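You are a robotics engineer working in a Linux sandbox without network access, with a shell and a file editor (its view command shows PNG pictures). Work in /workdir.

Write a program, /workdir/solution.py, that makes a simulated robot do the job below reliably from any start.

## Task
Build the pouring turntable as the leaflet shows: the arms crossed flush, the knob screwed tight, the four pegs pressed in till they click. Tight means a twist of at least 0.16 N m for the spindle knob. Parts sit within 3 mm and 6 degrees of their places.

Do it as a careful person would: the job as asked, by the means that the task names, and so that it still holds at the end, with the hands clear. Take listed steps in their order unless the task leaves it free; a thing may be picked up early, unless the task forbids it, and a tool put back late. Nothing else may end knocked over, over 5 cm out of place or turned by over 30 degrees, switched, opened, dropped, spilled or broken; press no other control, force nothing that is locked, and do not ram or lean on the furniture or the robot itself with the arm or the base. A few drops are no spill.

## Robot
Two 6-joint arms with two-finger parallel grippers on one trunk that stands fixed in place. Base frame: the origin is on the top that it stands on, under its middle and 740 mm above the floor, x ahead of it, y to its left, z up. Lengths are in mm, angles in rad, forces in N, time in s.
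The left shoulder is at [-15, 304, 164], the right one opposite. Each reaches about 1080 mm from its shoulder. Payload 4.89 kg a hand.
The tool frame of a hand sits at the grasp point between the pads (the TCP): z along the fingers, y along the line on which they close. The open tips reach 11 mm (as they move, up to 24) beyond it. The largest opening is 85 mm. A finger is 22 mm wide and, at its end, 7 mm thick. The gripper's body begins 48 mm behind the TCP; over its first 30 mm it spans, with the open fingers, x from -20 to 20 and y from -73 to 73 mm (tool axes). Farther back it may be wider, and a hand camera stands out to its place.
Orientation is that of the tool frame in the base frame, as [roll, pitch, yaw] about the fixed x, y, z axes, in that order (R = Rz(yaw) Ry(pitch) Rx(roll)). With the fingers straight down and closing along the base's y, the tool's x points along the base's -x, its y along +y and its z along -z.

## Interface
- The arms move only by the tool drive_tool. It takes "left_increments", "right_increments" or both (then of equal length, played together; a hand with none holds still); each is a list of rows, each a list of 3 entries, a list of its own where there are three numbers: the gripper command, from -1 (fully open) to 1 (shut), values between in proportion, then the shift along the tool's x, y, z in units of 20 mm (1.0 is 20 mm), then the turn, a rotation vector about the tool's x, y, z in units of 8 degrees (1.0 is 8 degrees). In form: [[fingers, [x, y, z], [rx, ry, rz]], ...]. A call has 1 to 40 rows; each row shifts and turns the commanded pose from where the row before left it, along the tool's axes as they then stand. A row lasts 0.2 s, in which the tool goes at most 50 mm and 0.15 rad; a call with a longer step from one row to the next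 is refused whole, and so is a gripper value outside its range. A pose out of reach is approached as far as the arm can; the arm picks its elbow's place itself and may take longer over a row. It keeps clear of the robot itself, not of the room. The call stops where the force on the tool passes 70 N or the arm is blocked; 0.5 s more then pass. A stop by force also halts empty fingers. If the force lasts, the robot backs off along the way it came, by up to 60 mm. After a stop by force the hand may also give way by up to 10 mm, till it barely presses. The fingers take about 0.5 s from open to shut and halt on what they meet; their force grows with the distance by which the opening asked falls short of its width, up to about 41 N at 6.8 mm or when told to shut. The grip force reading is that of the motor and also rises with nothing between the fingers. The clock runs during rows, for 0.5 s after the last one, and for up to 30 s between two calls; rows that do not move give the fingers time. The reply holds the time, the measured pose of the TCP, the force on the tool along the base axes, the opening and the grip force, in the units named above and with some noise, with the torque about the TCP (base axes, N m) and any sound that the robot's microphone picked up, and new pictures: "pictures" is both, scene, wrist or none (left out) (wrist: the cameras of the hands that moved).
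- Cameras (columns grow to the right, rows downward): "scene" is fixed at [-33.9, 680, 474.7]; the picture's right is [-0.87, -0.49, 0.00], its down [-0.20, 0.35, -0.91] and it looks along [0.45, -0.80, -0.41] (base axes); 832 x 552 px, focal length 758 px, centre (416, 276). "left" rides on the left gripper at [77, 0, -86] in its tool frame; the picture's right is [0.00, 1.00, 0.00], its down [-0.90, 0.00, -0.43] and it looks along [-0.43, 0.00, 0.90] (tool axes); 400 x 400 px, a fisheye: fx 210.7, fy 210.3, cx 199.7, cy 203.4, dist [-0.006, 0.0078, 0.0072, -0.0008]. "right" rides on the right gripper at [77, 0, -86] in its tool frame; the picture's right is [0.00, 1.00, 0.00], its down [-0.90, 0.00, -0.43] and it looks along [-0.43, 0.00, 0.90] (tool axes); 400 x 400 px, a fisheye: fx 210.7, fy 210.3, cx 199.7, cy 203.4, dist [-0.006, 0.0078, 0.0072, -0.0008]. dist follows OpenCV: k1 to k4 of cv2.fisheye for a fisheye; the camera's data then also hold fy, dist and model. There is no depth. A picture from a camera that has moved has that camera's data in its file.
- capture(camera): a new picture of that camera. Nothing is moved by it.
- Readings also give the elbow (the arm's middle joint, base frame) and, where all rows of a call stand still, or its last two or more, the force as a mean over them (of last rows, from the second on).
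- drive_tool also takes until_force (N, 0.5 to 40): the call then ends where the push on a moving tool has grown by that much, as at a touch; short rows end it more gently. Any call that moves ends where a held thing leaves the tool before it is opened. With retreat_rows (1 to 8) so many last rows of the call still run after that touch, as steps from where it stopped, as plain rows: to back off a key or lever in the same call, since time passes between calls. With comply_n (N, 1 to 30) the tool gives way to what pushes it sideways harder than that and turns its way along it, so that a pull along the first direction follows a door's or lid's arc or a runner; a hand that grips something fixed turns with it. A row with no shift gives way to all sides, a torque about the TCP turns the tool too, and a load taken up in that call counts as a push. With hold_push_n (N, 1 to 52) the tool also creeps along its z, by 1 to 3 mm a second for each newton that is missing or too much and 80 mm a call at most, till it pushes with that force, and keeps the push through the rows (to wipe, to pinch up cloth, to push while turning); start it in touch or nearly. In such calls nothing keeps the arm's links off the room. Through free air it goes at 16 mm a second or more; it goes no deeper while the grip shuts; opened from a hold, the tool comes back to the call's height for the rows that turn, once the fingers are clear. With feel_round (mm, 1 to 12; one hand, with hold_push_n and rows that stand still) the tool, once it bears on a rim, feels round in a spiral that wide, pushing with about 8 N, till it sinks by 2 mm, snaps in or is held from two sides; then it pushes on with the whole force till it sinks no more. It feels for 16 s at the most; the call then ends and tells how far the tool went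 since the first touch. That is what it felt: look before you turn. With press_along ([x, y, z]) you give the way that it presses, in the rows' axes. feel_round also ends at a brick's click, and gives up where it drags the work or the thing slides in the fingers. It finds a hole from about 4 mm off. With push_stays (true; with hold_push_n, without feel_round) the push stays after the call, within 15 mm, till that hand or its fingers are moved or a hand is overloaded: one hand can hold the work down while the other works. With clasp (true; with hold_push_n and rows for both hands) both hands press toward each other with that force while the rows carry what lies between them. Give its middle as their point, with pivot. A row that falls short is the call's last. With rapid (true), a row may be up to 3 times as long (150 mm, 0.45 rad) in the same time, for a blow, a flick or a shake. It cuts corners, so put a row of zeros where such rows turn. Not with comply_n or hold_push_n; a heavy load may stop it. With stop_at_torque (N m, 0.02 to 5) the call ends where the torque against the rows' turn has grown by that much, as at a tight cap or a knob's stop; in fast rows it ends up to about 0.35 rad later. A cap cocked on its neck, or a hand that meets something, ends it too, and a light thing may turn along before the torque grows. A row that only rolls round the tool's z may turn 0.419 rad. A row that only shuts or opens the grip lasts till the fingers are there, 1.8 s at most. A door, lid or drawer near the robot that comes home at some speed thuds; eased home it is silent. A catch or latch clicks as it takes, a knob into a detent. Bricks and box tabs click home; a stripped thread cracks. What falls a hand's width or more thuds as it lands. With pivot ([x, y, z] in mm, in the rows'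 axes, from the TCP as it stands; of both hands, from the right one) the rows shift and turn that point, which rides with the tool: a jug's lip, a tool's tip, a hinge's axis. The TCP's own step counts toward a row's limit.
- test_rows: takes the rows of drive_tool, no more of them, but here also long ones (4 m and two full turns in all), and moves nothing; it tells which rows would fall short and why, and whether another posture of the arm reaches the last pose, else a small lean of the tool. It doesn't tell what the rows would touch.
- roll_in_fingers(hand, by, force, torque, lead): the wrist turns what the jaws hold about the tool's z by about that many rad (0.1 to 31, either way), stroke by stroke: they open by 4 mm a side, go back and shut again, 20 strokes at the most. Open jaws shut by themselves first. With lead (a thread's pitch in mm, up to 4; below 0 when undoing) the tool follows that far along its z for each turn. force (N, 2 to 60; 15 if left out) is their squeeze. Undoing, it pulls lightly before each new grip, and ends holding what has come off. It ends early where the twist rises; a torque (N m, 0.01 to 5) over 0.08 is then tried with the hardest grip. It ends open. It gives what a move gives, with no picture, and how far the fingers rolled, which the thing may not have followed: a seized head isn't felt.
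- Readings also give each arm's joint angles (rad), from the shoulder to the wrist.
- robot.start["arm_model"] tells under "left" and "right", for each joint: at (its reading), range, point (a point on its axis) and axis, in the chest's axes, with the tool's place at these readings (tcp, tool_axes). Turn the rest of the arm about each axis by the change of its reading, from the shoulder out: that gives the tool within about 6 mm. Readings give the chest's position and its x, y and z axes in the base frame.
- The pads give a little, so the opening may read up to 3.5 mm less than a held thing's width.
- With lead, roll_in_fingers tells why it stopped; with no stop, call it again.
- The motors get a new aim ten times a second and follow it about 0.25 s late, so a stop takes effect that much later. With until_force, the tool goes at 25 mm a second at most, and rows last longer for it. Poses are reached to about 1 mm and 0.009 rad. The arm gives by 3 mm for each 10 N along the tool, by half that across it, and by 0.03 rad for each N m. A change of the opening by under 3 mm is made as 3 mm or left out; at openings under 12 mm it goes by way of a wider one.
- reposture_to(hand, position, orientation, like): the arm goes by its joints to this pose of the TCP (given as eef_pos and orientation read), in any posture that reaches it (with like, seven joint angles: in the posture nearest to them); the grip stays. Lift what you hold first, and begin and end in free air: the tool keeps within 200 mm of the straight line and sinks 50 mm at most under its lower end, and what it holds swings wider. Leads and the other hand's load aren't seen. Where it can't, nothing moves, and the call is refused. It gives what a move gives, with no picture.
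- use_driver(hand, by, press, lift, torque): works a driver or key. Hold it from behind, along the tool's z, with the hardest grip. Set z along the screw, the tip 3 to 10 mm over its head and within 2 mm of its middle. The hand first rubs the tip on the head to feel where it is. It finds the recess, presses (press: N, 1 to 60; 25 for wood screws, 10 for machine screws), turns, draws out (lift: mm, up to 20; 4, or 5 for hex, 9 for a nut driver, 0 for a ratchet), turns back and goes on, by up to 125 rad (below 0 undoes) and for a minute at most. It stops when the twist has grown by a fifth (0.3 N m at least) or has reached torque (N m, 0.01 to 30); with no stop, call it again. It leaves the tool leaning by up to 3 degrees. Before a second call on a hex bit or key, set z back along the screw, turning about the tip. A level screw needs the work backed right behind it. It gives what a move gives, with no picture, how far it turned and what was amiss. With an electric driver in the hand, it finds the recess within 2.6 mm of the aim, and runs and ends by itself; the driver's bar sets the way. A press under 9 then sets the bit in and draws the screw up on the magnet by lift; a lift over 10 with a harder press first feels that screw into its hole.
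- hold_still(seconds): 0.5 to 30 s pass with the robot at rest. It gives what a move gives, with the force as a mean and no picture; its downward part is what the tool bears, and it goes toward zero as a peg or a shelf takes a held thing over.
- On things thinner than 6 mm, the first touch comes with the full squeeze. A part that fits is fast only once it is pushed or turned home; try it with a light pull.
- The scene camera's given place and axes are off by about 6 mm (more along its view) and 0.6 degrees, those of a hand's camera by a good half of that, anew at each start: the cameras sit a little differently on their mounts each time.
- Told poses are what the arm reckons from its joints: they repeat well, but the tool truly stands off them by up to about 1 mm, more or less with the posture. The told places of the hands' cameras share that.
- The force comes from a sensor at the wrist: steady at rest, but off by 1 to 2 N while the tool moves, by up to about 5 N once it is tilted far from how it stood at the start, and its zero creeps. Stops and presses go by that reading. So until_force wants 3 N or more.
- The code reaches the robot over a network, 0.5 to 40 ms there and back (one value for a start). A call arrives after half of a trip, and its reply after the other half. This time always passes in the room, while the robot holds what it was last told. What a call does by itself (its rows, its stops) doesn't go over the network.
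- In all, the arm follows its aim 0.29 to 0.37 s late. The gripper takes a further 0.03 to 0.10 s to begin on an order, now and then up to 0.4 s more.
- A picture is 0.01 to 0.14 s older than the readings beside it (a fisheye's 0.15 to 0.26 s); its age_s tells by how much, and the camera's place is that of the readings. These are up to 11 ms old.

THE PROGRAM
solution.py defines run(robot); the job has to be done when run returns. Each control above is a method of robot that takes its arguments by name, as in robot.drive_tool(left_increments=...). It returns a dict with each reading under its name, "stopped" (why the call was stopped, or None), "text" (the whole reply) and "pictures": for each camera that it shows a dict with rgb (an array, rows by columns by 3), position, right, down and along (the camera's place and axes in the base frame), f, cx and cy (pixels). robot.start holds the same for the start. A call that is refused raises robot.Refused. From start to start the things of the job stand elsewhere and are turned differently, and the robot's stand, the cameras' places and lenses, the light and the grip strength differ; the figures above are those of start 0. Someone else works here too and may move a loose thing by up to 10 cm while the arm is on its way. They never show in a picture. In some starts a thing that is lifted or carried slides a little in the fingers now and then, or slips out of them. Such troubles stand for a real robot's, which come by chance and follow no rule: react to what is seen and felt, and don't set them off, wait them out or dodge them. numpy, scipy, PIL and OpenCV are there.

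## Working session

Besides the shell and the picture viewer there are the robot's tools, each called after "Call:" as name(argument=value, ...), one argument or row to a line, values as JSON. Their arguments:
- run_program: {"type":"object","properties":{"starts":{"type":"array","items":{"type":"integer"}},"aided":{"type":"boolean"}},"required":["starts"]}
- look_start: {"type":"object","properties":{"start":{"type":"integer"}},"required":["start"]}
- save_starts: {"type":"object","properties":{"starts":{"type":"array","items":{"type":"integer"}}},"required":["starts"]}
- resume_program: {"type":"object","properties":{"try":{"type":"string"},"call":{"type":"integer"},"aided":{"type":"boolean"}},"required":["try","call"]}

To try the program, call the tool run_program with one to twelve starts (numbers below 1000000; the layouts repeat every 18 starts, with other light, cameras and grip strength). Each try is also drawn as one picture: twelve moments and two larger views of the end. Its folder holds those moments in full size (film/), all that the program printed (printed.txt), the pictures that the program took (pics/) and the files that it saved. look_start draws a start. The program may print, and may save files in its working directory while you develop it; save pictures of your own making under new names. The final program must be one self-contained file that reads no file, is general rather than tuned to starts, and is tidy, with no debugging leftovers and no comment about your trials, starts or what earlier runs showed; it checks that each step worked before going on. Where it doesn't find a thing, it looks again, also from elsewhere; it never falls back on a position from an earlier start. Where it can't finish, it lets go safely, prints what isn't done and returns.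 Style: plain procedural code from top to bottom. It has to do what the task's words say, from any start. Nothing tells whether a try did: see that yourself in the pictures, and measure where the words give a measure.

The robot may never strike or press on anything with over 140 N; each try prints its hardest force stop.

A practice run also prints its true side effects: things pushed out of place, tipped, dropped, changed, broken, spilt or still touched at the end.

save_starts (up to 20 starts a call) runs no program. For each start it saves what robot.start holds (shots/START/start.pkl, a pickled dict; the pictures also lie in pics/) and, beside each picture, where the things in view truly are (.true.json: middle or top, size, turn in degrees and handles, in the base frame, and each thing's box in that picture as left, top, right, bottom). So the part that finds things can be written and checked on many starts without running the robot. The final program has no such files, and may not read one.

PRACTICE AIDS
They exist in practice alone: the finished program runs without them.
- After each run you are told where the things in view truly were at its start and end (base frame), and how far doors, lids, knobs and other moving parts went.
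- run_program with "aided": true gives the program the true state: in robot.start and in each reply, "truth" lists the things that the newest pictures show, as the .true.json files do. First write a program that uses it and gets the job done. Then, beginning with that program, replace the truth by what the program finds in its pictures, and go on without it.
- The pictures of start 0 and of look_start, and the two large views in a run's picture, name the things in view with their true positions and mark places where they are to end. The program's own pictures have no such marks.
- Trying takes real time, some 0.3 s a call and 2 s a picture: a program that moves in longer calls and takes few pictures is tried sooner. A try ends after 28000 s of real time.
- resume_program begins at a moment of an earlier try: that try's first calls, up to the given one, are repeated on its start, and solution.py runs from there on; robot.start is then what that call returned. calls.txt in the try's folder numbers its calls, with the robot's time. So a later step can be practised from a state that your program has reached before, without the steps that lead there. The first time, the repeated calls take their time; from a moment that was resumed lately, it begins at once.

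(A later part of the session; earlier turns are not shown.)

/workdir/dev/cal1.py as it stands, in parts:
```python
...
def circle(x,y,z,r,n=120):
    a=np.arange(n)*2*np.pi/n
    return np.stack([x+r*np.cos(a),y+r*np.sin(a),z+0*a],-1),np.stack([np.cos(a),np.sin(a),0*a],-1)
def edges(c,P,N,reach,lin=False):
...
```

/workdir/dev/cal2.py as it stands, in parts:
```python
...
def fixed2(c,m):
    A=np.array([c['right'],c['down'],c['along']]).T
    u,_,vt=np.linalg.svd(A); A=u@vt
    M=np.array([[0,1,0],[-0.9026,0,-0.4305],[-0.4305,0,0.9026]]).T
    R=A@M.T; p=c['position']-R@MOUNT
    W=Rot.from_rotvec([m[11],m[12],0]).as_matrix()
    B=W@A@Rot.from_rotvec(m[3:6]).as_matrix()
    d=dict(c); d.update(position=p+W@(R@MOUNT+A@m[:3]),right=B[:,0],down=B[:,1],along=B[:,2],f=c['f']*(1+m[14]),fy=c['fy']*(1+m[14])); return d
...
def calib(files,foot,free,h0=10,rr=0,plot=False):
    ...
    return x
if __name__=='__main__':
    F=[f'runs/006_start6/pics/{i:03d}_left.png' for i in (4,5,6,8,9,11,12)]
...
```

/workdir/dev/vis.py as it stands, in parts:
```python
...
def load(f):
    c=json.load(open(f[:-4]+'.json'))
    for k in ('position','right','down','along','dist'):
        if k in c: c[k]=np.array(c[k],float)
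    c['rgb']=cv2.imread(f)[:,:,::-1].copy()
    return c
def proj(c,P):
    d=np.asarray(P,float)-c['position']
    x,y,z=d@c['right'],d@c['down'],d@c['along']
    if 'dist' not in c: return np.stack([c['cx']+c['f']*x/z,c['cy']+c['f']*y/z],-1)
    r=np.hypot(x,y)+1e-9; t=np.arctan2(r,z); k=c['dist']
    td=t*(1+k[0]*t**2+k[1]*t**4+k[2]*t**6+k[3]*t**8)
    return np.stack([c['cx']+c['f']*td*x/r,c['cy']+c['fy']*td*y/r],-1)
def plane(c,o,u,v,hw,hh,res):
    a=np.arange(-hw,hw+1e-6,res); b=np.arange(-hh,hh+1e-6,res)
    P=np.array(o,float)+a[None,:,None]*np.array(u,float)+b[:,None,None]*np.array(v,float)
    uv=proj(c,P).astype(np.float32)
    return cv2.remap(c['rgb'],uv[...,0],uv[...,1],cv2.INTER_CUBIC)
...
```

Call:
run_program(
  starts=[0,1,4,10,12,17],
  aided=true,
)

```text
start 0: the program ran to its end; ended at 58 s after 24 calls; force stops 0; side effects: none; picture: runs/009_start0/film.png
truly, at the start (base frame, mm): spindle foot middle [331.0, -23.0, 49.0], turned -2.0 degrees; ball bearing middle [194.0, -270.0, 10.0], turned 89.0 degrees; hub disc middle [198.0, -370.0, 12.0], turned 89.0 degrees; nylon collar middle [269.0, -272.0, 9.0], turned 89.0 degrees; black arm middle [323.0, 261.0, 12.0], turned 175.0 degrees; teal arm middle [316.0, 192.0, 12.0], turned 175.0 degrees; spindle knob middle [278.0, -372.0, 17.0], turned 89.0 degrees; canvas peg middle [345.0, -253.0, 24.0], turned 89.0 degrees; canvas peg middle [344.0, -303.0, 24.0], turned 89.0 degrees; canvas peg middle [343.0, -353.0, 24.0], turned 89.0 degrees; canvas peg middle [342.0, -403.0, 24.0], turned 89.0 degrees; turntable leaflet middle [596.0, -11.0, 133.0], turned -92.0 degrees; turntable arms tray middle [319.0, 227.0, 6.0], turned -95.0 degrees
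truly, at the end (base frame, mm): spindle foot middle [331.0, -23.0, 49.0], turned -2.0 degrees; ball bearing middle [194.0, -270.0, 10.0], turned 89.0 degrees; hub disc middle [198.0, -370.0, 12.0], turned 89.0 degrees; nylon collar middle [269.0, -272.0, 9.0], turned 89.0 degrees; black arm middle [323.0, 261.0, 12.0], turned 175.0 degrees; teal arm middle [316.0, 192.0, 12.0], turned 175.0 degrees; spindle knob middle [278.0, -372.0, 17.0], turned 89.0 degrees; canvas peg middle [345.0, -253.0, 24.0], turned 89.0 degrees; canvas peg middle [344.0, -303.0, 24.0], turned 89.0 degrees; canvas peg middle [343.0, -353.0, 24.0], turned 89.0 degrees; canvas peg middle [342.0, -403.0, 24.0], turned 89.0 degrees; turntable parts tray middle [268.0, -327.0, 9.0], turned -91.0 degrees
0.139] F [0.5, -0.2, -0.4] T [0.02, 0.09, -0.01] gap 85.0 0.1 t 17.8 
foot to [376.5 -43.8 125. ] [376.3, -44.6, 125.0] [3.141, 0.0, 1.138] F [0.0, -0.1, -0.2] T [0.0, 0.0, -0.01] gap 85.0 0.0 t 20.5 
foot to [288.9 -50.  125. ] [289.3, -50.3, 124.5] [-3.142, -0.002, 2.14] F [0.5, 0.5, 0.2] T [-0.07, 0.06, 0.01] gap 85.0 0.0 t 23.2 
foot to [331. -23. 200.] [331.2, -23.8, 199.9] [-3.141, -0.003, 3.138] F [0.4, -0.2, -0.5] T [0.02, 0.09, -0.02] gap 85.0 0.0 t 25.9 
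foot to [331. -23. 130.] [331.4, -23.7, 130.1] [3.14, -0.001, -2.146] F [0.6, 0.4, 0.0] T [-0.07, 0.1, 0.0] gap 85.0 0.1 t 28.6 
arms to [320. 270. 200.] [321.5, 269.4, 199.9] [-3.138, -0.002, 3.141] F [0.2, -0.4, -0.3] T [0.05, 0.04, -0.02] gap 85.0 0.1 t 31.3 
arms to [319.5 226.5  80. ] [320.4, 226.3, 80.2] [-3.14, -0.002, 3.141] F [0.1, 0.4, 0.3] T [-0.04, 0.03, 0.0] gap 85.0 0.0 t 33.2 
arms to [281.1 226.5 124.2] [282.1, 226.1, 124.2] [-3.141, 0.298, -3.142] F [-0.3, -0.2, -0.6] T [0.0, -0.08, 0.03] gap 85.0 0.0 t 34.9 
arms to [319.5 226.5 160. ] [321.0, 225.6, 160.2] [-3.138, 0.0, 2.34] F [-0.3, 0.1, -0.1] T [-0.01, -0.07, -0.03] gap 85.0 0.0 t 37.4 
arms to [319.5 226.5 110. ] [320.9, 225.4, 110.2] [-3.14, 0.001, 1.539] F [0.2, 0.1, 0.5] T [-0.02, 0.0, 0.0] gap 85.0 0.1 t 39.7 
arms to [319.5 226.5  90. ] [320.7, 226.3, 90.7] [-3.138, 0.002, 0.74] F [0.1, 0.3, 0.4] T [-0.03, 0.02, -0.02] gap 85.0 0.1 t 42.0 
arms to [319.5 226.5 130. ] [320.7, 226.1, 130.8] [-3.14, 0.0, 0.136] F [0.4, 0.4, -0.7] T [-0.04, 0.07, -0.01] gap 85.0 0.1 t 44.1 
arms to [318.2 182.2 143.3] [319.3, 181.2, 143.9] [-3.14, -0.302, 1.536] F [0.0, 0.0, -0.2] T [0.02, 0.01, -0.01] gap 85.0 0.1 t 47.4 
parts to [ 290. -300.  200.] [288.2, -300.7, 200.9] [3.138, 0.0, 1.565] F [0.3, 0.9, 0.0] T [-0.14, 0.06, 0.0] gap 85.0 0.1 t 51.5 
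ball bearing to [ 194. -290.   90.] [192.5, -289.7, 90.9] [3.138, 0.0, 1.565] F [0.5, 0.4, 0.4] T [-0.05, 0.09, -0.01] gap 85.0 0.0 t 53.4 
hub disc to [ 198. -390.  150.] [195.0, -357.6, 131.0] [3.138, 0.0, 1.565] F [0.0, 0.4, -0.4] T [-0.04, 0.02, -0.02] gap 85.0 0.0 t 54.7 ['left hand out of reach, approached as far as the arm can: row 3 (row 3: the arm would meet the other arm; short by 38.0 mm and 0.0 rad)']
nylon collar to [ 269. -292.   90.] [268.9, -291.8, 90.3] [-3.138, 0.004, 1.575] F [0.2, 0.2, -0.4] T [-0.02, 0.04, 0.0] gap 85.0 0.1 t 56.4 
spindle knob to [ 278. -392.   90.] [277.7, -391.5, 89.6] [-3.138, 0.0, 1.574] F [-0.1, 0.4, 0.1] T [-0.08, 0.0, -0.01] gap 85.0 0.0 t 58.1

start 1: the program ran to its end; ended at 61 s after 24 calls; force stops 0; side effects: none; picture: runs/009_start1/film.png
truly, at the start (base frame, mm): spindle foot middle [305.0, 100.0, 49.0], turned 12.0 degrees; ball bearing middle [239.0, -173.0, 10.0], turned 92.0 degrees; hub disc middle [248.0, -273.0, 12.0], turned 92.0 degrees; nylon collar middle [314.0, -171.0, 9.0], turned 92.0 degrees; black arm middle [310.0, 365.0, 12.0], turned 171.0 degrees; teal arm middle [300.0, 296.0, 12.0], turned 171.0 degrees; spindle knob middle [328.0, -270.0, 17.0], turned 92.0 degrees; canvas peg middle [389.0, -148.0, 24.0], turned 92.0 degrees; canvas peg middle [390.0, -198.0, 24.0], turned 92.0 degrees; canvas peg middle [392.0, -248.0, 24.0], turned 92.0 degrees; canvas peg middle [393.0, -298.0, 24.0], turned 92.0 degrees; turntable leaflet middle [594.0, 77.0, 133.0], turned -89.0 degrees; turntable parts tray middle [316.0, -226.0, 9.0], turned -88.0 degrees; turntable arms tray middle [305.0, 331.0, 6.0], turned -99.0 degrees
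truly, at the end (base frame, mm): spindle foot middle [305.0, 100.0, 49.0], turned 12.0 degrees; ball bearing middle [239.0, -173.0, 10.0], turned 92.0 degrees; hub disc middle [248.0, -273.0, 12.0], turned 92.0 degrees; nylon collar middle [314.0, -171.0, 9.0], turned 92.0 degrees; black arm middle [310.0, 365.0, 12.0], turned 171.0 degrees; teal arm middle [300.0, 296.0, 12.0], turned 171.0 degrees; spindle knob middle [328.0, -270.0, 17.0], turned 92.0 degrees; canvas peg middle [389.0, -148.0, 24.0], turned 92.0 degrees; canvas peg middle [390.0, -198.0, 24.0], turned 92.0 degrees; canvas peg middle [392.0, -248.0, 24.0], turned 92.0 degrees; canvas peg middle [393.0, -298.0, 24.0], turned 92.0 degrees; turntable parts tray middle [316.0, -226.0, 9.0], turned -88.0 degrees; turntable leaflet middle [594.0, 77.0, 133.0], turned -89.0 degrees
 T [0.01, -0.06, 0.0] gap 85.2 0.0 t 23.5 
foot to [262.9  73.  125. ] [263.6, 73.1, 124.8] [3.14, 0.0, 2.142] F [0.2, -0.3, 0.3] T [0.05, 0.03, 0.01] gap 85.2 0.1 t 26.2 
foot to [305. 100. 200.] [305.7, 99.4, 200.0] [-3.138, 0.0, 3.137] F [-0.4, -0.4, 0.1] T [0.05, -0.06, -0.01] gap 85.2 0.0 t 28.9 
foot to [305. 100. 130.] [306.0, 99.3, 130.3] [3.138, 0.0, -2.143] F [-0.3, -0.2, 0.8] T [0.02, -0.06, 0.04] gap 85.2 0.0 t 31.8 
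arms to [320. 270. 200.] [320.7, 269.3, 200.0] [-3.138, -0.002, 3.141] F [-0.3, -0.7, 0.3] T [0.1, -0.07, 0.01] gap 85.2 0.1 t 34.5 
arms to [305.  330.5  80. ] [306.2, 329.9, 80.3] [3.138, -0.004, 3.14] F [-0.6, -0.3, 0.7] T [0.03, -0.1, 0.02] gap 85.2 0.1 t 36.4 
arms to [266.6 330.5 124.2] [285.0, 330.3, 104.2] [-3.141, 0.162, 3.14] F [-0.4, -0.4, 0.3] T [0.06, -0.06, 0.0] gap 85.2 0.0 t 37.5 ["left hand out of reach, approached as far as the arm can: row 2 (row 2: the arm would meet the robot's body; short by 7.0 mm and 0.035 rad)"]
arms to [305.  330.5 160. ] [305.3, 330.5, 159.6] [3.14, -0.002, 2.34] F [-0.4, -0.4, 0.5] T [0.05, -0.07, 0.0] gap 85.2 0.1 t 39.8 
arms to [305.  330.5 110. ] [305.5, 330.5, 109.7] [-3.14, -0.004, 1.543] F [-0.5, -0.1, 0.7] T [0.01, -0.09, 0.01] gap 85.2 0.1 t 42.0 
arms to [305.  330.5  90. ] [305.5, 330.4, 90.5] [-3.137, -0.002, 0.742] F [-0.1, 0.2, 0.5] T [-0.03, -0.03, 0.02] gap 85.2 0.0 t 44.3 
arms to [305.  330.5 130. ] [305.7, 330.3, 122.3] [-3.138, 0.002, 0.26] F [-0.4, 0.0, 0.6] T [0.01, -0.06, 0.0] gap 85.2 0.1 t 46.0 ['left hand out of reach, approached as far as the arm can: row 5 (row 5: joint 6 at its end (1 is at the shoulder); short by 8.0 mm and 0.122 rad)']
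arms to [303.7 286.2 143.3] [309.0, 285.1, 134.8] [3.141, -0.305, 1.665] F [-0.4, 0.1, 0.5] T [-0.05, -0.06, -0.01] gap 85.2 0.1 t 49.3 
parts to [ 290. -300.  200.] [365.8, -298.4, 189.4] [3.141, -0.005, 1.693] F [-0.1, 0.6, 0.4] T [-0.09, -0.01, 0.02] gap 85.2 0.1 t 53.6 
ball bearing to [ 239. -193.   90.] [239.4, -192.8, 90.5] [3.14, 0.0, 1.574] F [-0.4, 0.1, 0.2] T [-0.03, -0.08, 0.02] gap 85.2 0.1 t 55.7 
hub disc to [ 248. -293.  150.] [247.7, -292.7, 150.5] [3.141, -0.002, 1.574] F [-0.1, 0.1, 0.1] T [0.0, -0.01, 0.0] gap 85.2 0.1 t 57.4 
nylon collar to [ 314. -191.   90.] [314.1, -190.6, 90.3] [3.141, 0.0, 1.574] F [-0.5, -0.4, 1.1] T [0.03, -0.07, 0.02] gap 85.2 0.1 t 59.3 
spindle knob to [ 328. -290.   90.] [328.1, -290.0, 90.6] [3.141, -0.002, 1.574] F [-0.3, 0.1, 0.7] T [-0.02, -0.05, 0.0] gap 85.2 0.2 t 61.0

start 4: the program ran to its end; ended at 62 s after 24 calls; force stops 0; side effects: none; picture: runs/009_start4/film.png
truly, at the start (base frame, mm): spindle foot middle [230.0, 65.0, 49.0], turned -74.0 degrees; ball bearing middle [211.0, -194.0, 10.0], turned 94.0 degrees; hub disc middle [224.0, -293.0, 12.0], turned 94.0 degrees; nylon collar middle [286.0, -188.0, 9.0], turned 94.0 degrees; black arm middle [313.0, 349.0, 12.0], turned -168.0 degrees; teal arm middle [328.0, 280.0, 12.0], turned -168.0 degrees; spindle knob middle [304.0, -287.0, 17.0], turned 94.0 degrees; canvas peg middle [359.0, -162.0, 24.0], turned 94.0 degrees; canvas peg middle [363.0, -212.0, 24.0], turned 94.0 degrees; canvas peg middle [367.0, -262.0, 24.0], turned 94.0 degrees; canvas peg middle [371.0, -312.0, 24.0], turned 94.0 degrees; turntable leaflet middle [560.0, -45.0, 133.0], turned -87.0 degrees; turntable parts tray middle [290.0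, -243.0, 9.0], turned -86.0 degrees; turntable arms tray middle [320.0, 315.0, 6.0], turned -78.0 degrees
truly, at the end (base frame, mm): spindle foot middle [230.0, 65.0, 49.0], turned -74.0 degrees; ball bearing middle [211.0, -194.0, 10.0], turned 94.0 degrees; hub disc middle [224.0, -293.0, 12.0], turned 94.0 degrees; nylon collar middle [286.0, -188.0, 9.0], turned 94.0 degrees; black arm middle [313.0, 349.0, 12.0], turned -168.0 degrees; teal arm middle [328.0, 280.0, 12.0], turned -168.0 degrees; spindle knob middle [304.0, -287.0, 17.0], turned 94.0 degrees; canvas peg middle [359.0, -162.0, 24.0], turned 94.0 degrees; canvas peg middle [363.0, -212.0, 24.0], turned 94.0 degrees; canvas peg middle [367.0, -262.0, 24.0], turned 94.0 degrees; canvas peg middle [371.0, -312.0, 24.0], turned 94.0 degrees; turntable parts tray middle [290.0, -243.0, 9.0], turned -86.0 degrees; turntable leaflet middle [560.0, -45.0, 133.0], turned -87.0 degrees
05, -0.07, -0.01] gap 85.1 0.1 t 21.8 
foot to [275.5  44.2 125. ] [275.2, 44.2, 125.1] [-3.14, 0.0, 1.14] F [-0.3, -0.2, 0.1] T [0.02, -0.04, -0.01] gap 85.1 0.0 t 24.5 
foot to [187.9  38.  125. ] [187.2, 37.9, 124.7] [3.138, -0.004, 2.135] F [-0.1, 0.4, 0.1] T [-0.05, -0.01, 0.0] gap 85.1 0.0 t 27.1 
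foot to [230.  65. 200.] [229.9, 64.6, 200.2] [-3.141, 0.002, -3.142] F [-0.9, -0.2, 0.5] T [0.01, -0.13, -0.02] gap 85.1 0.0 t 29.8 
foot to [230.  65. 130.] [229.7, 64.8, 130.4] [3.135, 0.002, -2.145] F [0.1, -0.3, 0.5] T [0.04, 0.02, 0.01] gap 85.1 0.0 t 32.5 
arms to [320. 270. 200.] [320.3, 269.3, 200.0] [3.138, -0.003, -3.14] F [-0.1, -0.4, 0.2] T [0.05, -0.03, -0.02] gap 85.1 0.1 t 35.2 
arms to [320.5 314.5  80. ] [319.8, 314.3, 79.9] [3.138, -0.003, -3.14] F [-0.3, -0.1, 0.9] T [0.02, -0.05, 0.01] gap 85.1 0.0 t 37.1 
arms to [282.1 314.5 124.2] [287.1, 313.8, 118.7] [3.137, 0.26, -3.141] F [0.2, -0.3, -0.4] T [0.01, -0.02, 0.01] gap 85.1 0.0 t 38.4 ["left hand out of reach, approached as far as the arm can: row 3 (row 3: the arm would meet the robot's body; short by 7.0 mm and 0.035 rad)"]
arms to [320.5 314.5 160. ] [327.0, 314.5, 153.4] [-3.116, -0.028, 2.342] F [-0.4, -1.2, 0.9] T [0.16, -0.05, -0.02] gap 85.1 0.1 t 40.9 
arms to [320.5 314.5 110. ] [324.5, 314.5, 103.3] [-3.1, 0.002, 1.539] F [0.1, -0.6, 0.6] T [0.09, 0.02, 0.0] gap 85.1 0.1 t 43.1 
arms to [320.5 314.5  90. ] [324.0, 314.3, 83.7] [-3.118, 0.026, 0.74] F [-0.3, 0.4, 0.9] T [-0.04, -0.04, 0.01] gap 85.1 0.2 t 45.4 
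arms to [320.5 314.5 130. ] [325.6, 313.6, 121.3] [-3.131, 0.035, 0.183] F [-0.1, -0.8, 0.5] T [0.11, 0.0, -0.04] gap 85.1 0.1 t 47.5 
arms to [319.2 270.2 143.3] [326.5, 268.8, 134.7] [-3.105, -0.303, 1.567] F [-0.4, -0.3, 0.1] T [0.06, -0.03, -0.05] gap 85.1 0.1 t 50.8 
parts to [ 290. -300.  200.] [320.0, -301.9, 189.1] [-3.103, -0.003, 1.609] F [-0.3, 0.4, 0.3] T [-0.05, -0.02, -0.01] gap 85.1 0.1 t 55.1 
ball bearing to [ 211. -214.   90.] [211.3, -214.0, 90.4] [3.14, -0.005, 1.571] F [0.0, -0.8, 0.9] T [0.11, -0.01, 0.0] gap 85.1 0.0 t 57.2 
hub disc to [ 224. -313.  150.] [224.5, -313.1, 149.9] [3.141, -0.001, 1.571] F [-0.5, -0.1, 1.2] T [0.02, -0.06, -0.01] gap 85.1 0.0 t 58.9 
nylon collar to [ 286. -208.   90.] [286.1, -208.5, 90.2] [3.141, 0.0, 1.571] F [-0.6, -0.2, 1.0] T [0.01, -0.07, -0.01] gap 85.1 0.0 t 60.7 
spindle knob to [ 304. -307.   90.] [304.2, -307.0, 89.8] [3.141, -0.001, 1.571] F [0.3, -0.2, 0.7] T [0.02, 0.06, -0.01] gap 85.1 0.2 t 62.4

start 10: the program ran to its end; ended at 62 s after 24 calls; force stops 0; side effects: none; picture: runs/009_start10/film.png
truly, at the start (base frame, mm): spindle foot middle [366.0, 14.0, 49.0], turned -153.0 degrees; ball bearing middle [191.0, -215.0, 10.0], turned 98.0 degrees; hub disc middle [210.0, -314.0, 12.0], turned 98.0 degrees; nylon collar middle [265.0, -205.0, 9.0], turned 98.0 degrees; black arm middle [327.0, 323.0, 12.0], turned -179.0 degrees; teal arm middle [328.0, 253.0, 12.0], turned -179.0 degrees; spindle knob middle [290.0, -302.0, 17.0], turned 98.0 degrees; canvas peg middle [336.0, -174.0, 24.0], turned 98.0 degrees; canvas peg middle [344.0, -223.0, 24.0], turned 98.0 degrees; canvas peg middle [351.0, -273.0, 24.0], turned 98.0 degrees; canvas peg middle [358.0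, -322.0, 24.0], turned 98.0 degrees; turntable leaflet middle [599.0, 15.0, 133.0], turned -90.0 degrees; turntable parts tray middle [273.0, -259.0, 9.0], turned -82.0 degrees; dial tray middle [517.0, 35.0, 665.0], turned -90.0 degrees; clock movement middle [404.0, 35.0, 671.0], turned -90.0 degrees; poured dial middle [562.0, 35.0, 693.0], turned -90.0 degrees
truly, at the end (base frame, mm): spindle foot middle [366.0, 14.0, 49.0], turned -153.0 degrees; ball bearing middle [191.0, -215.0, 10.0], turned 98.0 degrees; hub disc middle [210.0, -314.0, 12.0], turned 98.0 degrees; nylon collar middle [265.0, -205.0, 9.0], turned 98.0 degrees; black arm middle [327.0, 323.0, 12.0], turned -179.0 degrees; spindle knob middle [290.0, -302.0, 17.0], turned 98.0 degrees; canvas peg middle [336.0, -174.0, 24.0], turned 98.0 degrees; canvas peg middle [344.0, -223.0, 24.0], turned 98.0 degrees; canvas peg middle [351.0, -273.0, 24.0], turned 98.0 degrees; canvas peg middle [358.0, -322.0, 24.0], turned 98.0 degrees; turntable parts tray middle [273.0, -259.0, 9.0], turned -82.0 degrees
43] F [-0.1, -0.1, 0.2] T [-0.02, -0.02, 0.03] gap 85.2 0.1 t 18.0 
foot to [366.  14. 125.] [365.2, 14.0, 124.7] [3.14, 0.002, 0.141] F [0.1, -0.6, -0.1] T [0.07, 0.01, 0.01] gap 85.2 0.0 t 20.7 
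foot to [411.5  -6.8 125. ] [411.1, -6.6, 124.3] [-3.138, 0.002, 1.14] F [0.4, 0.6, -0.4] T [-0.1, 0.05, 0.0] gap 85.2 0.1 t 23.4 
foot to [323.9 -13.  125. ] [323.6, -12.7, 124.3] [-3.141, -0.002, 2.14] F [0.3, 0.4, -0.1] T [-0.05, 0.03, 0.01] gap 85.2 0.0 t 26.1 
foot to [366.  14. 200.] [365.7, 13.7, 200.0] [-3.138, -0.004, 3.136] F [0.1, 0.2, -0.4] T [-0.02, 0.02, -0.01] gap 85.2 0.0 t 28.9 
foot to [366.  14. 130.] [365.5, 14.1, 130.3] [3.138, 0.0, -2.142] F [0.6, 0.4, 0.4] T [-0.05, 0.08, 0.02] gap 85.2 0.0 t 31.6 
arms to [320. 270. 200.] [320.5, 269.6, 199.8] [3.138, -0.004, 3.14] F [-0.1, -0.6, -0.1] T [0.07, -0.03, 0.0] gap 85.2 0.0 t 34.3 
arms to [327.5 288.   80. ] [327.8, 288.0, 80.1] [3.138, -0.004, 3.14] F [-0.1, 0.1, -0.4] T [-0.01, -0.01, 0.02] gap 85.2 0.1 t 36.3 
arms to [289.1 288.  124.2] [290.1, 288.5, 124.3] [-3.14, 0.297, 3.14] F [-0.3, 1.2, -1.1] T [-0.17, -0.08, -0.05] gap 85.2 0.1 t 38.0 
arms to [327.5 288.  160. ] [328.1, 288.0, 160.2] [-3.138, -0.002, 2.335] F [0.2, -0.2, -0.3] T [0.01, 0.02, 0.0] gap 85.2 0.1 t 40.5 
arms to [327.5 288.  110. ] [328.4, 287.9, 110.6] [-3.138, 0.0, 1.541] F [0.6, 0.0, 0.3] T [-0.02, 0.09, 0.01] gap 85.2 0.0 t 42.9 
arms to [327.5 288.   90. ] [328.4, 287.9, 90.3] [3.14, 0.0, 0.738] F [0.0, 0.6, -0.2] T [-0.09, 0.0, 0.0] gap 85.2 0.0 t 45.2 
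arms to [327.5 288.  130. ] [328.1, 287.8, 130.5] [-3.14, 0.002, 0.138] F [1.0, 0.2, -0.5] T [-0.04, 0.14, 0.0] gap 85.2 0.1 t 47.3 
arms to [326.2 243.7 143.3] [327.2, 244.2, 143.4] [-3.138, -0.302, 1.536] F [-0.9, -0.3, -0.2] T [0.03, -0.13, -0.01] gap 85.2 0.1 t 50.6 
parts to [ 290. -300.  200.] [287.7, -299.8, 199.9] [3.141, -0.004, 1.566] F [-0.2, 0.7, -0.4] T [-0.08, -0.02, 0.01] gap 85.2 0.1 t 54.8 
ball bearing to [ 191. -235.   90.] [189.0, -234.5, 90.7] [3.141, -0.004, 1.566] F [0.4, 0.5, -0.4] T [-0.07, 0.05, 0.0] gap 85.2 0.0 t 56.9 
hub disc to [ 210. -334.  150.] [207.5, -333.4, 149.9] [3.141, -0.004, 1.566] F [0.4, 0.9, -0.5] T [-0.12, 0.06, -0.01] gap 85.2 0.1 t 58.6 
nylon collar to [ 265. -225.   90.] [263.0, -224.9, 90.4] [3.141, -0.004, 1.566] F [0.3, -0.2, -0.2] T [0.02, 0.04, 0.0] gap 85.2 0.0 t 60.5 
spindle knob to [ 290. -322.   90.] [287.8, -321.9, 89.6] [3.141, -0.004, 1.566] F [0.2, 0.6, 0.2] T [-0.09, 0.04, 0.02] gap 85.2 0.0 t 62.3

start 12: the program ran to its end; ended at 62 s after 24 calls; force stops 0; side effects: none; picture: runs/009_start12/film.png
truly, at the start (base frame, mm): spindle foot middle [295.0, -68.0, 49.0], turned -17.0 degrees; ball bearing middle [197.0, -250.0, 10.0], turned 90.0 degrees; hub disc middle [202.0, -350.0, 12.0], turned 90.0 degrees; nylon collar middle [272.0, -250.0, 9.0], turned 90.0 degrees; black arm middle [313.0, 288.0, 12.0], turned 170.0 degrees; teal arm middle [302.0, 219.0, 12.0], turned 170.0 degrees; spindle knob middle [282.0, -350.0, 17.0], turned 90.0 degrees; canvas peg middle [346.0, -229.0, 24.0], turned 90.0 degrees; canvas peg middle [347.0, -279.0, 24.0], turned 90.0 degrees; canvas peg middle [347.0, -329.0, 24.0], turned 90.0 degrees; canvas peg middle [347.0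, -379.0, 24.0], turned 90.0 degrees; turntable leaflet middle [585.0, -95.0, 133.0], turned -94.0 degrees; turntable parts tray middle [272.0, -305.0, 9.0], turned -90.0 degrees
truly, at the end (base frame, mm): spindle foot middle [295.0, -68.0, 49.0], turned -17.0 degrees; ball bearing middle [197.0, -250.0, 10.0], turned 90.0 degrees; hub disc middle [202.0, -350.0, 12.0], turned 90.0 degrees; nylon collar middle [272.0, -250.0, 9.0], turned 90.0 degrees; black arm middle [313.0, 288.0, 12.0], turned 170.0 degrees; teal arm middle [302.0, 219.0, 12.0], turned 170.0 degrees; spindle knob middle [282.0, -350.0, 17.0], turned 90.0 degrees; canvas peg middle [346.0, -229.0, 24.0], turned 90.0 degrees; canvas peg middle [347.0, -279.0, 24.0], turned 90.0 degrees; canvas peg middle [347.0, -329.0, 24.0], turned 90.0 degrees; canvas peg middle [347.0, -379.0, 24.0], turned 90.0 degrees; turntable parts tray middle [272.0, -305.0, 9.0], turned -90.0 degrees; turntable leaflet middle [585.0, -95.0, 133.0], turned -94.0 degrees
, 0.14] F [-0.1, -0.2, -0.4] T [0.04, 0.0, 0.03] gap 85.2 0.1 t 21.3 
foot to [340.5 -88.8 125. ] [340.4, -89.0, 125.0] [-3.135, 0.004, 1.138] F [0.2, -0.4, -0.9] T [0.06, 0.03, 0.0] gap 85.2 0.0 t 24.0 
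foot to [252.9 -95.  125. ] [253.3, -94.7, 125.5] [-3.142, 0.0, 2.14] F [0.0, 0.5, -1.1] T [-0.07, 0.01, 0.01] gap 85.2 0.1 t 26.7 
foot to [295. -68. 200.] [294.9, -68.1, 200.1] [-3.138, -0.004, 3.137] F [-0.1, -0.4, -0.6] T [0.06, -0.03, 0.01] gap 85.2 0.0 t 29.4 
foot to [295. -68. 130.] [295.0, -68.0, 130.4] [3.136, 0.002, -2.147] F [0.0, -0.6, -0.2] T [0.09, 0.01, 0.02] gap 85.2 0.1 t 32.1 
arms to [320. 270. 200.] [321.1, 269.4, 201.0] [3.141, 0.0, 3.138] F [0.6, -0.8, -0.9] T [0.12, 0.09, 0.01] gap 85.2 0.0 t 35.0 
arms to [307.5 253.5  80. ] [308.4, 253.9, 81.2] [3.141, 0.0, 3.138] F [0.3, 0.0, -0.1] T [0.01, 0.03, -0.01] gap 85.2 0.0 t 36.9 
arms to [269.1 253.5 124.2] [270.5, 254.1, 124.9] [-3.138, 0.299, 3.14] F [1.4, 1.7, -0.4] T [-0.22, 0.2, -0.09] gap 85.2 0.1 t 38.6 
arms to [307.5 253.5 160. ] [309.0, 253.1, 161.0] [3.141, 0.002, 2.339] F [0.5, 0.1, -0.7] T [-0.01, 0.06, -0.01] gap 85.2 0.1 t 41.1 
arms to [307.5 253.5 110. ] [308.6, 252.9, 111.2] [-3.136, -0.002, 1.536] F [-0.1, -0.3, -0.1] T [0.04, 0.0, 0.0] gap 85.2 0.0 t 43.4 
arms to [307.5 253.5  90. ] [309.3, 254.0, 90.9] [-3.134, -0.002, 0.737] F [1.0, 0.1, -0.2] T [-0.01, 0.14, 0.02] gap 85.2 0.0 t 45.7 
arms to [307.5 253.5 130. ] [308.5, 253.3, 130.8] [-3.14, -0.002, 0.136] F [0.1, 0.0, -1.3] T [0.02, 0.01, 0.0] gap 85.2 0.1 t 47.9 
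arms to [306.2 209.2 143.3] [307.2, 209.6, 144.6] [-3.14, -0.304, 1.537] F [1.5, 0.9, -0.5] T [-0.09, 0.22, 0.08] gap 85.2 0.0 t 51.1 
parts to [ 290. -300.  200.] [288.2, -300.2, 200.7] [-3.14, 0.0, 1.568] F [1.0, 0.8, -0.5] T [-0.11, 0.16, 0.02] gap 85.2 0.1 t 55.3 
ball bearing to [ 197. -270.   90.] [195.3, -269.3, 91.4] [-3.14, 0.002, 1.568] F [0.3, 0.3, -0.2] T [-0.05, 0.04, 0.0] gap 85.2 0.0 t 57.1 
hub disc to [ 202. -370.  150.] [199.5, -364.0, 147.5] [-3.14, -0.002, 1.568] F [-0.1, 0.0, -0.6] T [0.01, 0.0, 0.0] gap 85.2 0.1 t 58.5 ['left hand out of reach, approached as far as the arm can: row 3 (row 3: the arm would meet the other arm; short by 6.0 mm and 0.0 rad)']
nylon collar to [ 272. -270.   90.] [269.8, -264.6, 88.7] [-3.14, 0.002, 1.568] F [0.1, -0.6, -0.7] T [0.08, 0.02, 0.03] gap 85.2 0.0 t 60.4 
spindle knob to [ 282. -370.   90.] [279.1, -364.3, 88.1] [-3.14, 0.0, 1.568] F [0.1, 0.0, 0.0] T [0.02, 0.01, 0.0] gap 85.2 0.1 t 62.1

start 17: the program ran to its end; ended at 59 s after 24 calls; force stops 0; side effects: none; picture: runs/009_start17/film.png
truly, at the start (base frame, mm): spindle foot middle [239.0, -35.0, 49.0], turned -28.0 degrees; ball bearing middle [199.0, -245.0, 10.0], turned 97.0 degrees; hub disc middle [215.0, -344.0, 12.0], turned 97.0 degrees; nylon collar middle [273.0, -236.0, 9.0], turned 97.0 degrees; black arm middle [333.0, 304.0, 12.0], turned 176.0 degrees; teal arm middle [327.0, 234.0, 12.0], turned 176.0 degrees; spindle knob middle [295.0, -334.0, 17.0], turned 97.0 degrees; canvas peg middle [346.0, -208.0, 24.0], turned 97.0 degrees; canvas peg middle [351.0, -257.0, 24.0], turned 97.0 degrees; canvas peg middle [357.0, -307.0, 24.0], turned 97.0 degrees; canvas peg middle [363.0, -357.0, 24.0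], turned 97.0 degrees; turntable leaflet middle [584.0, -85.0, 133.0], turned -92.0 degrees; turntable parts tray middle [280.0, -291.0, 9.0], turned -83.0 degrees; turntable arms tray middle [330.0, 269.0, 6.0], turned -94.0 degrees
truly, at the end (base frame, mm): spindle foot middle [239.0, -35.0, 49.0], turned -28.0 degrees; ball bearing middle [199.0, -245.0, 10.0], turned 97.0 degrees; hub disc middle [215.0, -344.0, 12.0], turned 97.0 degrees; nylon collar middle [273.0, -236.0, 9.0], turned 97.0 degrees; black arm middle [333.0, 304.0, 12.0], turned 176.0 degrees; teal arm middle [327.0, 234.0, 12.0], turned 176.0 degrees; spindle knob middle [295.0, -334.0, 17.0], turned 97.0 degrees; canvas peg middle [346.0, -208.0, 24.0], turned 97.0 degrees; canvas peg middle [351.0, -257.0, 24.0], turned 97.0 degrees; canvas peg middle [357.0, -307.0, 24.0], turned 97.0 degrees; canvas peg middle [363.0, -357.0, 24.0], turned 97.0 degrees; turntable parts tray middle [280.0, -291.0, 9.0], turned -83.0 degrees; turntable leaflet middle [584.0, -85.0, 133.0], turned -92.0 degrees
.14] F [-0.3, -0.5, 0.3] T [0.07, -0.03, 0.02] gap 85.1 0.0 t 15.8 
foot to [239. -35. 125.] [238.8, -35.6, 125.0] [3.14, -0.001, 0.141] F [-0.6, -0.5, -0.3] T [0.08, -0.11, -0.01] gap 85.1 0.1 t 18.5 
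foot to [284.5 -55.8 125. ] [284.0, -57.0, 124.9] [-3.14, -0.002, 1.138] F [-0.8, 0.6, -1.0] T [-0.08, -0.12, 0.0] gap 85.1 0.1 t 21.1 
foot to [196.9 -62.  125. ] [196.8, -62.3, 124.7] [-3.138, 0.002, 2.138] F [0.5, 0.8, -0.6] T [-0.11, 0.07, 0.0] gap 85.1 0.0 t 23.8 
foot to [239. -35. 200.] [239.0, -35.9, 199.7] [-3.138, 0.0, 3.14] F [-0.8, 0.5, -1.0] T [-0.08, -0.12, -0.01] gap 85.1 0.0 t 26.4 
foot to [239. -35. 130.] [239.2, -35.9, 130.5] [3.137, -0.003, -2.147] F [-0.3, 0.4, -0.6] T [-0.06, -0.04, 0.01] gap 85.1 0.1 t 29.0 
arms to [320. 270. 200.] [320.2, 269.1, 200.3] [3.141, -0.002, -3.142] F [-0.3, -0.6, -0.4] T [0.1, -0.06, 0.01] gap 85.1 0.0 t 31.9 
arms to [330. 269.  80.] [330.3, 267.9, 80.8] [3.141, -0.002, -3.142] F [-0.7, -0.2, 0.0] T [0.04, -0.1, 0.0] gap 85.1 0.1 t 33.7 
arms to [291.6 269.  124.2] [292.3, 268.1, 124.1] [3.142, 0.3, -3.142] F [-1.3, -1.0, -0.6] T [0.14, -0.2, 0.03] gap 85.1 0.1 t 35.4 
arms to [330. 269. 160.] [330.8, 268.4, 160.0] [-3.14, 0.0, 2.337] F [-0.9, -0.1, -0.5] T [0.02, -0.13, -0.01] gap 85.1 0.0 t 37.8 
arms to [330. 269. 110.] [330.8, 268.2, 110.9] [-3.14, -0.003, 1.543] F [-0.3, 0.1, -1.0] T [0.0, -0.05, 0.0] gap 85.1 0.1 t 40.0 
arms to [330. 269.  90.] [330.7, 268.3, 90.7] [-3.14, 0.0, 0.74] F [0.1, 0.0, 0.2] T [0.01, 0.0, 0.01] gap 85.1 0.0 t 42.3 
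arms to [330. 269. 130.] [330.6, 268.1, 130.7] [3.14, 0.005, 0.141] F [-0.8, 0.0, -0.9] T [0.02, -0.13, -0.02] gap 85.1 0.1 t 44.3 
arms to [328.7 224.7 143.3] [329.5, 223.6, 144.1] [-3.14, -0.302, 1.538] F [-0.2, -0.3, -0.5] T [0.08, -0.02, 0.01] gap 85.1 0.0 t 47.5 
parts to [ 290. -300.  200.] [288.0, -300.7, 200.4] [3.14, -0.002, 1.569] F [-0.2, 0.5, -0.7] T [-0.06, -0.03, 0.0] gap 85.1 0.0 t 51.6 
ball bearing to [ 199. -265.   90.] [196.7, -264.8, 91.0] [3.14, -0.002, 1.569] F [0.3, 0.0, -0.2] T [0.02, 0.03, 0.01] gap 85.1 0.1 t 53.4 
hub disc to [ 215. -364.  150.] [212.6, -364.3, 150.5] [3.14, -0.002, 1.569] F [-0.4, 0.9, -0.7] T [-0.13, -0.04, -0.01] gap 85.1 0.0 t 55.1 
nylon collar to [ 273. -256.   90.] [271.1, -256.1, 90.9] [3.14, -0.002, 1.569] F [-0.5, -0.5, -0.7] T [0.09, -0.08, 0.0] gap 85.1 0.0 t 56.9 
spindle knob to [ 295. -354.   90.] [292.1, -354.3, 89.9] [3.14, -0.002, 1.569] F [-0.7, 0.7, -0.6] T [-0.11, -0.1, 0.01] gap 85.1 0.0 t 58.5
```

```bash
cd /workdir; ls runs; ls runs/009*; grep -l stopped runs/0{09,1}*/printed.txt; grep -h "short" runs/0{09,1}*/printed.txt | cut -c1-400
```

```text
002_start4
003_start0
004_start6
005_start6
006_start6
007_start6
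008_start6
009_start0
009_start1
009_start10
009_start12
009_start17
009_start4
runs/009_start0:
calls.txt
film
film.png
log.pkl
pics
printed.txt
solution.py

runs/009_start1:
calls.txt
film
film.png
log.pkl
pics
printed.txt
solution.py

runs/009_start10:
calls.txt
film
film.png
log.pkl
pics
printed.txt
solution.py

runs/009_start12:
calls.txt
film
film.png
log.pkl
pics
printed.txt
solution.py

runs/009_start17:
calls.txt
film
film.png
log.pkl
pics
printed.txt
solution.py

runs/009_start4:
calls.txt
film
film.png
log.pkl
pics
printed.txt
solution.py
hub disc to [ 198. -390.  150.] [195.0, -357.6, 131.0] [3.138, 0.0, 1.565] F [0.0, 0.4, -0.4] T [-0.04, 0.02, -0.02] gap 85.0 0.0 t 54.7 ['left hand out of reach, approached as far as the arm can: row 3 (row 3: the arm would meet the other arm; short by 38.0 mm and 0.0 rad)']
arms to [266.6 330.5 124.2] [285.0, 330.3, 104.2] [-3.141, 0.162, 3.14] F [-0.4, -0.4, 0.3] T [0.06, -0.06, 0.0] gap 85.2 0.0 t 37.5 ["left hand out of reach, approached as far as the arm can: row 2 (row 2: the arm would meet the robot's body; short by 7.0 mm and 0.035 rad)"]
arms to [305.  330.5 130. ] [305.7, 330.3, 122.3] [-3.138, 0.002, 0.26] F [-0.4, 0.0, 0.6] T [0.01, -0.06, 0.0] gap 85.2 0.1 t 46.0 ['left hand out of reach, approached as far as the arm can: row 5 (row 5: joint 6 at its end (1 is at the shoulder); short by 8.0 mm and 0.122 rad)']
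hub disc to [ 202. -370.  150.] [199.5, -364.0, 147.5] [-3.14, -0.002, 1.568] F [-0.1, 0.0, -0.6] T [0.01, 0.0, 0.0] gap 85.2 0.1 t 58.5 ['left hand out of reach, approached as far as the arm can: row 3 (row 3: the arm would meet the other arm; short by 6.0 mm and 0.0 rad)']
arms to [282.1 314.5 124.2] [287.1, 313.8, 118.7] [3.137, 0.26, -3.141] F [0.2, -0.3, -0.4] T [0.01, -0.02, 0.01] gap 85.1 0.0 t 38.4 ["left hand out of reach, approached as far as the arm can: row 3 (row 3: the arm would meet the robot's body; short by 7.0 mm and 0.035 rad)"]grep: runs/01*/printed.txt: No such file or directory
grep: runs/01*/printed.txt: No such file or directory
```

```bash
cd /workdir; cat > dev/cal3.py <<'EOF'
import sys,pickle; sys.path.insert(0,'dev')
from cal2 import *
import cal2
def hole(c,P,r):
    # coarse: darkest disc near P in the plane
    im=plane(c,P,[1,0,0],[0,1,0],16,16,0.5).astype(float).mean(2)
    yy,xx=np.mgrid[-16:17,-16:17]*0.5; d=np.hypot(xx,yy)
    k=((d>r)&(d<r+3.5))*1.; k/=k.sum(); i=(d<r)*1.; k-=i/i.sum()
    s=cv2.filter2D(np.log(im+8),-1,k)[16:-16,16:-16]; j=np.unravel_index(s.argmax(),s.shape)
    if s.max()<0.3: return None
    x=np.array([P[0]+j[1]*.5-8,P[1]+j[0]*.5-8,r])
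    for it in range(2):
        m,n,ok=edges(c,*circle(x[0],x[1],P[2],x[2],24),1.5)
        ok|=True
        f=lambda x:((proj(c,circle(x[0],x[1],P[2],x[2],24)[0])-m)*n).sum(1)
        o=least_squares(f,x,loss='cauchy',f_scale=0.2); x=o.x
    u=proj(c,[x[0],x[1],P[2]])
    if np.median(abs(o.fun))>0.2 or abs(x[2]-r)>0.8 or np.hypot(*(u-200))>215 or u.min()<8 or u.max()>392: return None
    return u,x[2]
def bundle(L,free):
    cs=[l['pic'] for l in L if l['tag']=='arms']
    T={t['name']:t for t in L[10]['truth']}
    H=[]
    for n in ('teal arm','black arm'):
        a=np.radians(T[n]['yaw']); 
        for s in (-112,112): H.append([T[n]['centre'][0]+s*np.cos(a),T[n]['centre'][1]+s*np.sin(a),20])
    H=np.array(H)
    obs=[(c,i,hole(c,h,4.3)) for c in cs for i,h in enumerate(H)]; obs=[o for o in obs if o[2]]
    def res(y):
        x=np.zeros(15); x[free]=y[9:]
        return np.concatenate([proj(fixed2(c,x),[y[2*i],y[2*i+1],y[8]])-u for c,i,(u,r) in obs]+[[(y[8]-20)*0.05]])
    y=np.r_[H[:,:2].ravel(),20,np.zeros(len(free))]
    s=least_squares(res,y,loss='cauchy',f_scale=0.3,x_scale='jac'); x=np.zeros(15); x[free]=s.x[9:]; y=s.x
    h=y[:8].reshape(4,2)
    print(' holes',np.round(x[:3],2),np.round(np.degrees(x[3:6]),3),np.round(np.degrees(x[11:13]),3),round(x[14],4),'z',round(y[8],2),'len',np.round([np.linalg.norm(h[0]-h[1]),np.linalg.norm(h[2]-h[3])],2),'dc',np.round((h-H[:,:2]).mean(0),2),len(obs),f'{np.median(abs(s.fun)):.3f} r {np.median([o[2][1] for o in obs]):.2f}')
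    return x
if __name__=='__main__':
  for k in (0,1,4,10,12,17):
    L=pickle.load(open(f'runs/009_start{k}/log.pkl','rb')); print(k)
    bundle(L,[0,1,2,3,4,5]); bundle(L,[0,1,2,3,4,5,11,12]); bundle(L,[0,1,2,3,4,5,11,12,14])
    cal2.load=lambda c:c
    f=[t for t in L[1]['truth'] if t['name']=='spindle foot'][0]['centre']
    F=[l['pic'] for l in L if l['tag']=='foot']
    print(' foot ',f,end=' ')
    cal2.calib(F,f,list(range(10))+[11,12],h0=10,rr=2)
EOF
python3 dev/cal3.py
```

```text
0
 holes [-2.01  1.18  6.45] [-0.433 -0.118  0.022] [0. 0.] 0.0 z 19.08 len [223.18 223.05] dc [-1.16  0.12] 29 0.108 r 3.92
 holes [-2.24  1.35  6.68] [-0.376 -0.058  0.025] [-0.172 -0.043] 0.0 z 18.98 len [223.08 222.82] dc [-1.03 -0.22] 29 0.086 r 3.92
 holes [-2.14  1.33  6.6 ] [-0.376 -0.09   0.083] [-0.175 -0.042] 0.0012 z 18.92 len [222.94 222.69] dc [-1.04 -0.22] 29 0.080 r 3.92
 foot  [331.0, -23.0, 49.0] [-2.7   1.31  5.95] [-0.441  0.008 -0.015] [329.74 -22.7    9.82  84.62   0.  ] [-0.016  0.183] [2. 0.] ['0.12', '0.23', '0.09', '0.09', '0.08', '0.11', '0.09', '0.10', '0.08']
1
 holes [ 0.  0. -0.] [-0.  0. -0.] [0. 0.] 0.0 z 20.0 len [221.25 220.89] dc [ 1.19 -1.95] 22 1.660 r 3.67
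 holes [ 0.  0. -0.] [-0.  0. -0.] [ 0. -0.] 0.0 z 20.0 len [221.25 220.89] dc [ 1.19 -1.95] 22 1.660 r 3.67
 holes [ 0.  0. -0.] [-0.  0. -0.] [ 0. -0.] -0.0 z 20.0 len [221.25 220.89] dc [ 1.19 -1.95] 22 1.660 r 3.67
 foot  [305.0, 100.0, 49.0] [ 2.02 -1.32 -5.27] [-0.2    0.284 -0.042] [304.17 100.02  10.26  85.01   0.  ] [-0.009  0.12 ] [2. 0.] ['0.08', '0.13', '0.09', '0.08', '0.11', '0.09', '0.09', '0.12', '0.07']
4
 holes [ 2.32  0.16 -1.81] [-0.392  0.059  0.256] [0. 0.] 0.0 z 20.45 len [223.82 223.54] dc [0.83 0.58] 26 0.107 r 3.90
 holes [ 2.34  0.33 -2.32] [-0.382  0.053  0.121] [ 0.061 -0.103] 0.0 z 20.81 len [223.98 223.79] dc [1.06 0.68] 26 0.099 r 3.90
 holes [ 1.98  0.06 -2.43] [-0.406  0.159 -0.039] [ 0.112 -0.014] 0.0064 z 20.25 len [222.99 222.88] dc [0.87 0.71] 26 0.104 r 3.90
 foot  [230.0, 65.0, 49.0] [ 1.97 -0.79 -0.8 ] [-0.511  0.114  0.347] [230.95  65.45   9.82  84.81   0.  ] [-0.009  0.094] [2. 0.] ['0.07', '0.20', '0.10', '0.08', '0.08', '0.13', '0.09', '0.10', '0.08']
10
 holes [-2.91  0.6  -5.86] [-0.152  0.27  -0.228] [0. 0.] 0.0 z 20.23 len [222.71 222.71] dc [-1.65 -0.44] 31 0.064 r 4.05
 holes [-3.09  0.77 -5.86] [-0.113  0.327 -0.409] [-0.027 -0.098] 0.0 z 20.23 len [222.74 222.72] dc [-1.43 -0.51] 31 0.074 r 4.05
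 holes [-3.21  0.75 -5.99] [-0.103  0.361 -0.46 ] [-0.011 -0.081] 0.003 z 20.04 len [222.28 222.31] dc [-1.47 -0.49] 31 0.066 r 4.05
 foot  [366.0, 14.0, 49.0] [-2.68  0.26 -6.06] [-0.177  0.173 -0.043] [365.    12.74  10.33  84.76   0.  ] [-0.053 -0.073] [2. 0.] ['0.10', '0.16', '0.09', '0.12', '0.11', '0.08', '0.10', '0.08', '0.10']
12
 holes [-0.42 -1.02 -0.63] [-0.012 -0.319  0.831] [0. 0.] 0.0 z 19.95 len [222.95 222.84] dc [ 0.68 -0.14] 30 0.074 r 4.02
 holes [-0.19 -1.09 -0.63] [-0.039 -0.379  0.866] [0.116 0.005] 0.0 z 20.07 len [222.81 222.79] dc [0.64 0.09] 30 0.088 r 4.02
 holes [-0.2  -1.09 -0.62] [-0.039 -0.377  0.86 ] [0.117 0.004] -0.0001 z 20.08 len [222.82 222.8 ] dc [0.64 0.09] 30 0.088 r 4.02
 foot  [295.0, -68.0, 49.0] [-1.23 -1.91 -0.71] [-0.217 -0.075  0.045] [296.2  -67.31  10.84  84.65   0.  ] [ 0.087 -0.027] [2. 0.] ['0.09', '0.21', '0.09', '0.12', '0.11', '0.10', '0.13', '0.13', '0.10']
17
 holes [ 0. -0. -0.] [0. 0. 0.] [0. 0.] 0.0 z 20.0 len [222.47 224.36] dc [-0.51 -0.59] 25 1.254 r 3.81
 holes [ 0. -0. -0.] [0. 0. 0.] [ 0. -0.] 0.0 z 20.0 len [222.47 224.36] dc [-0.51 -0.59] 25 1.254 r 3.81
 holes [ 0. -0. -0.] [0. 0. 0.] [ 0. -0.] -0.0 z 20.0 len [222.47 224.36] dc [-0.51 -0.59] 25 1.254 r 3.81
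 foot  [239.0, -35.0, 49.0] [ 1.84 -1.58 -0.87] [-0.164  0.148 -0.028] [237.72 -35.13  10.01  84.69   0.  ] [-0.076 -0.115] [2. 0.] ['0.14', '0.17', '0.11', '0.08', '0.07', '0.11', '0.09', '0.09', '0.11']
```

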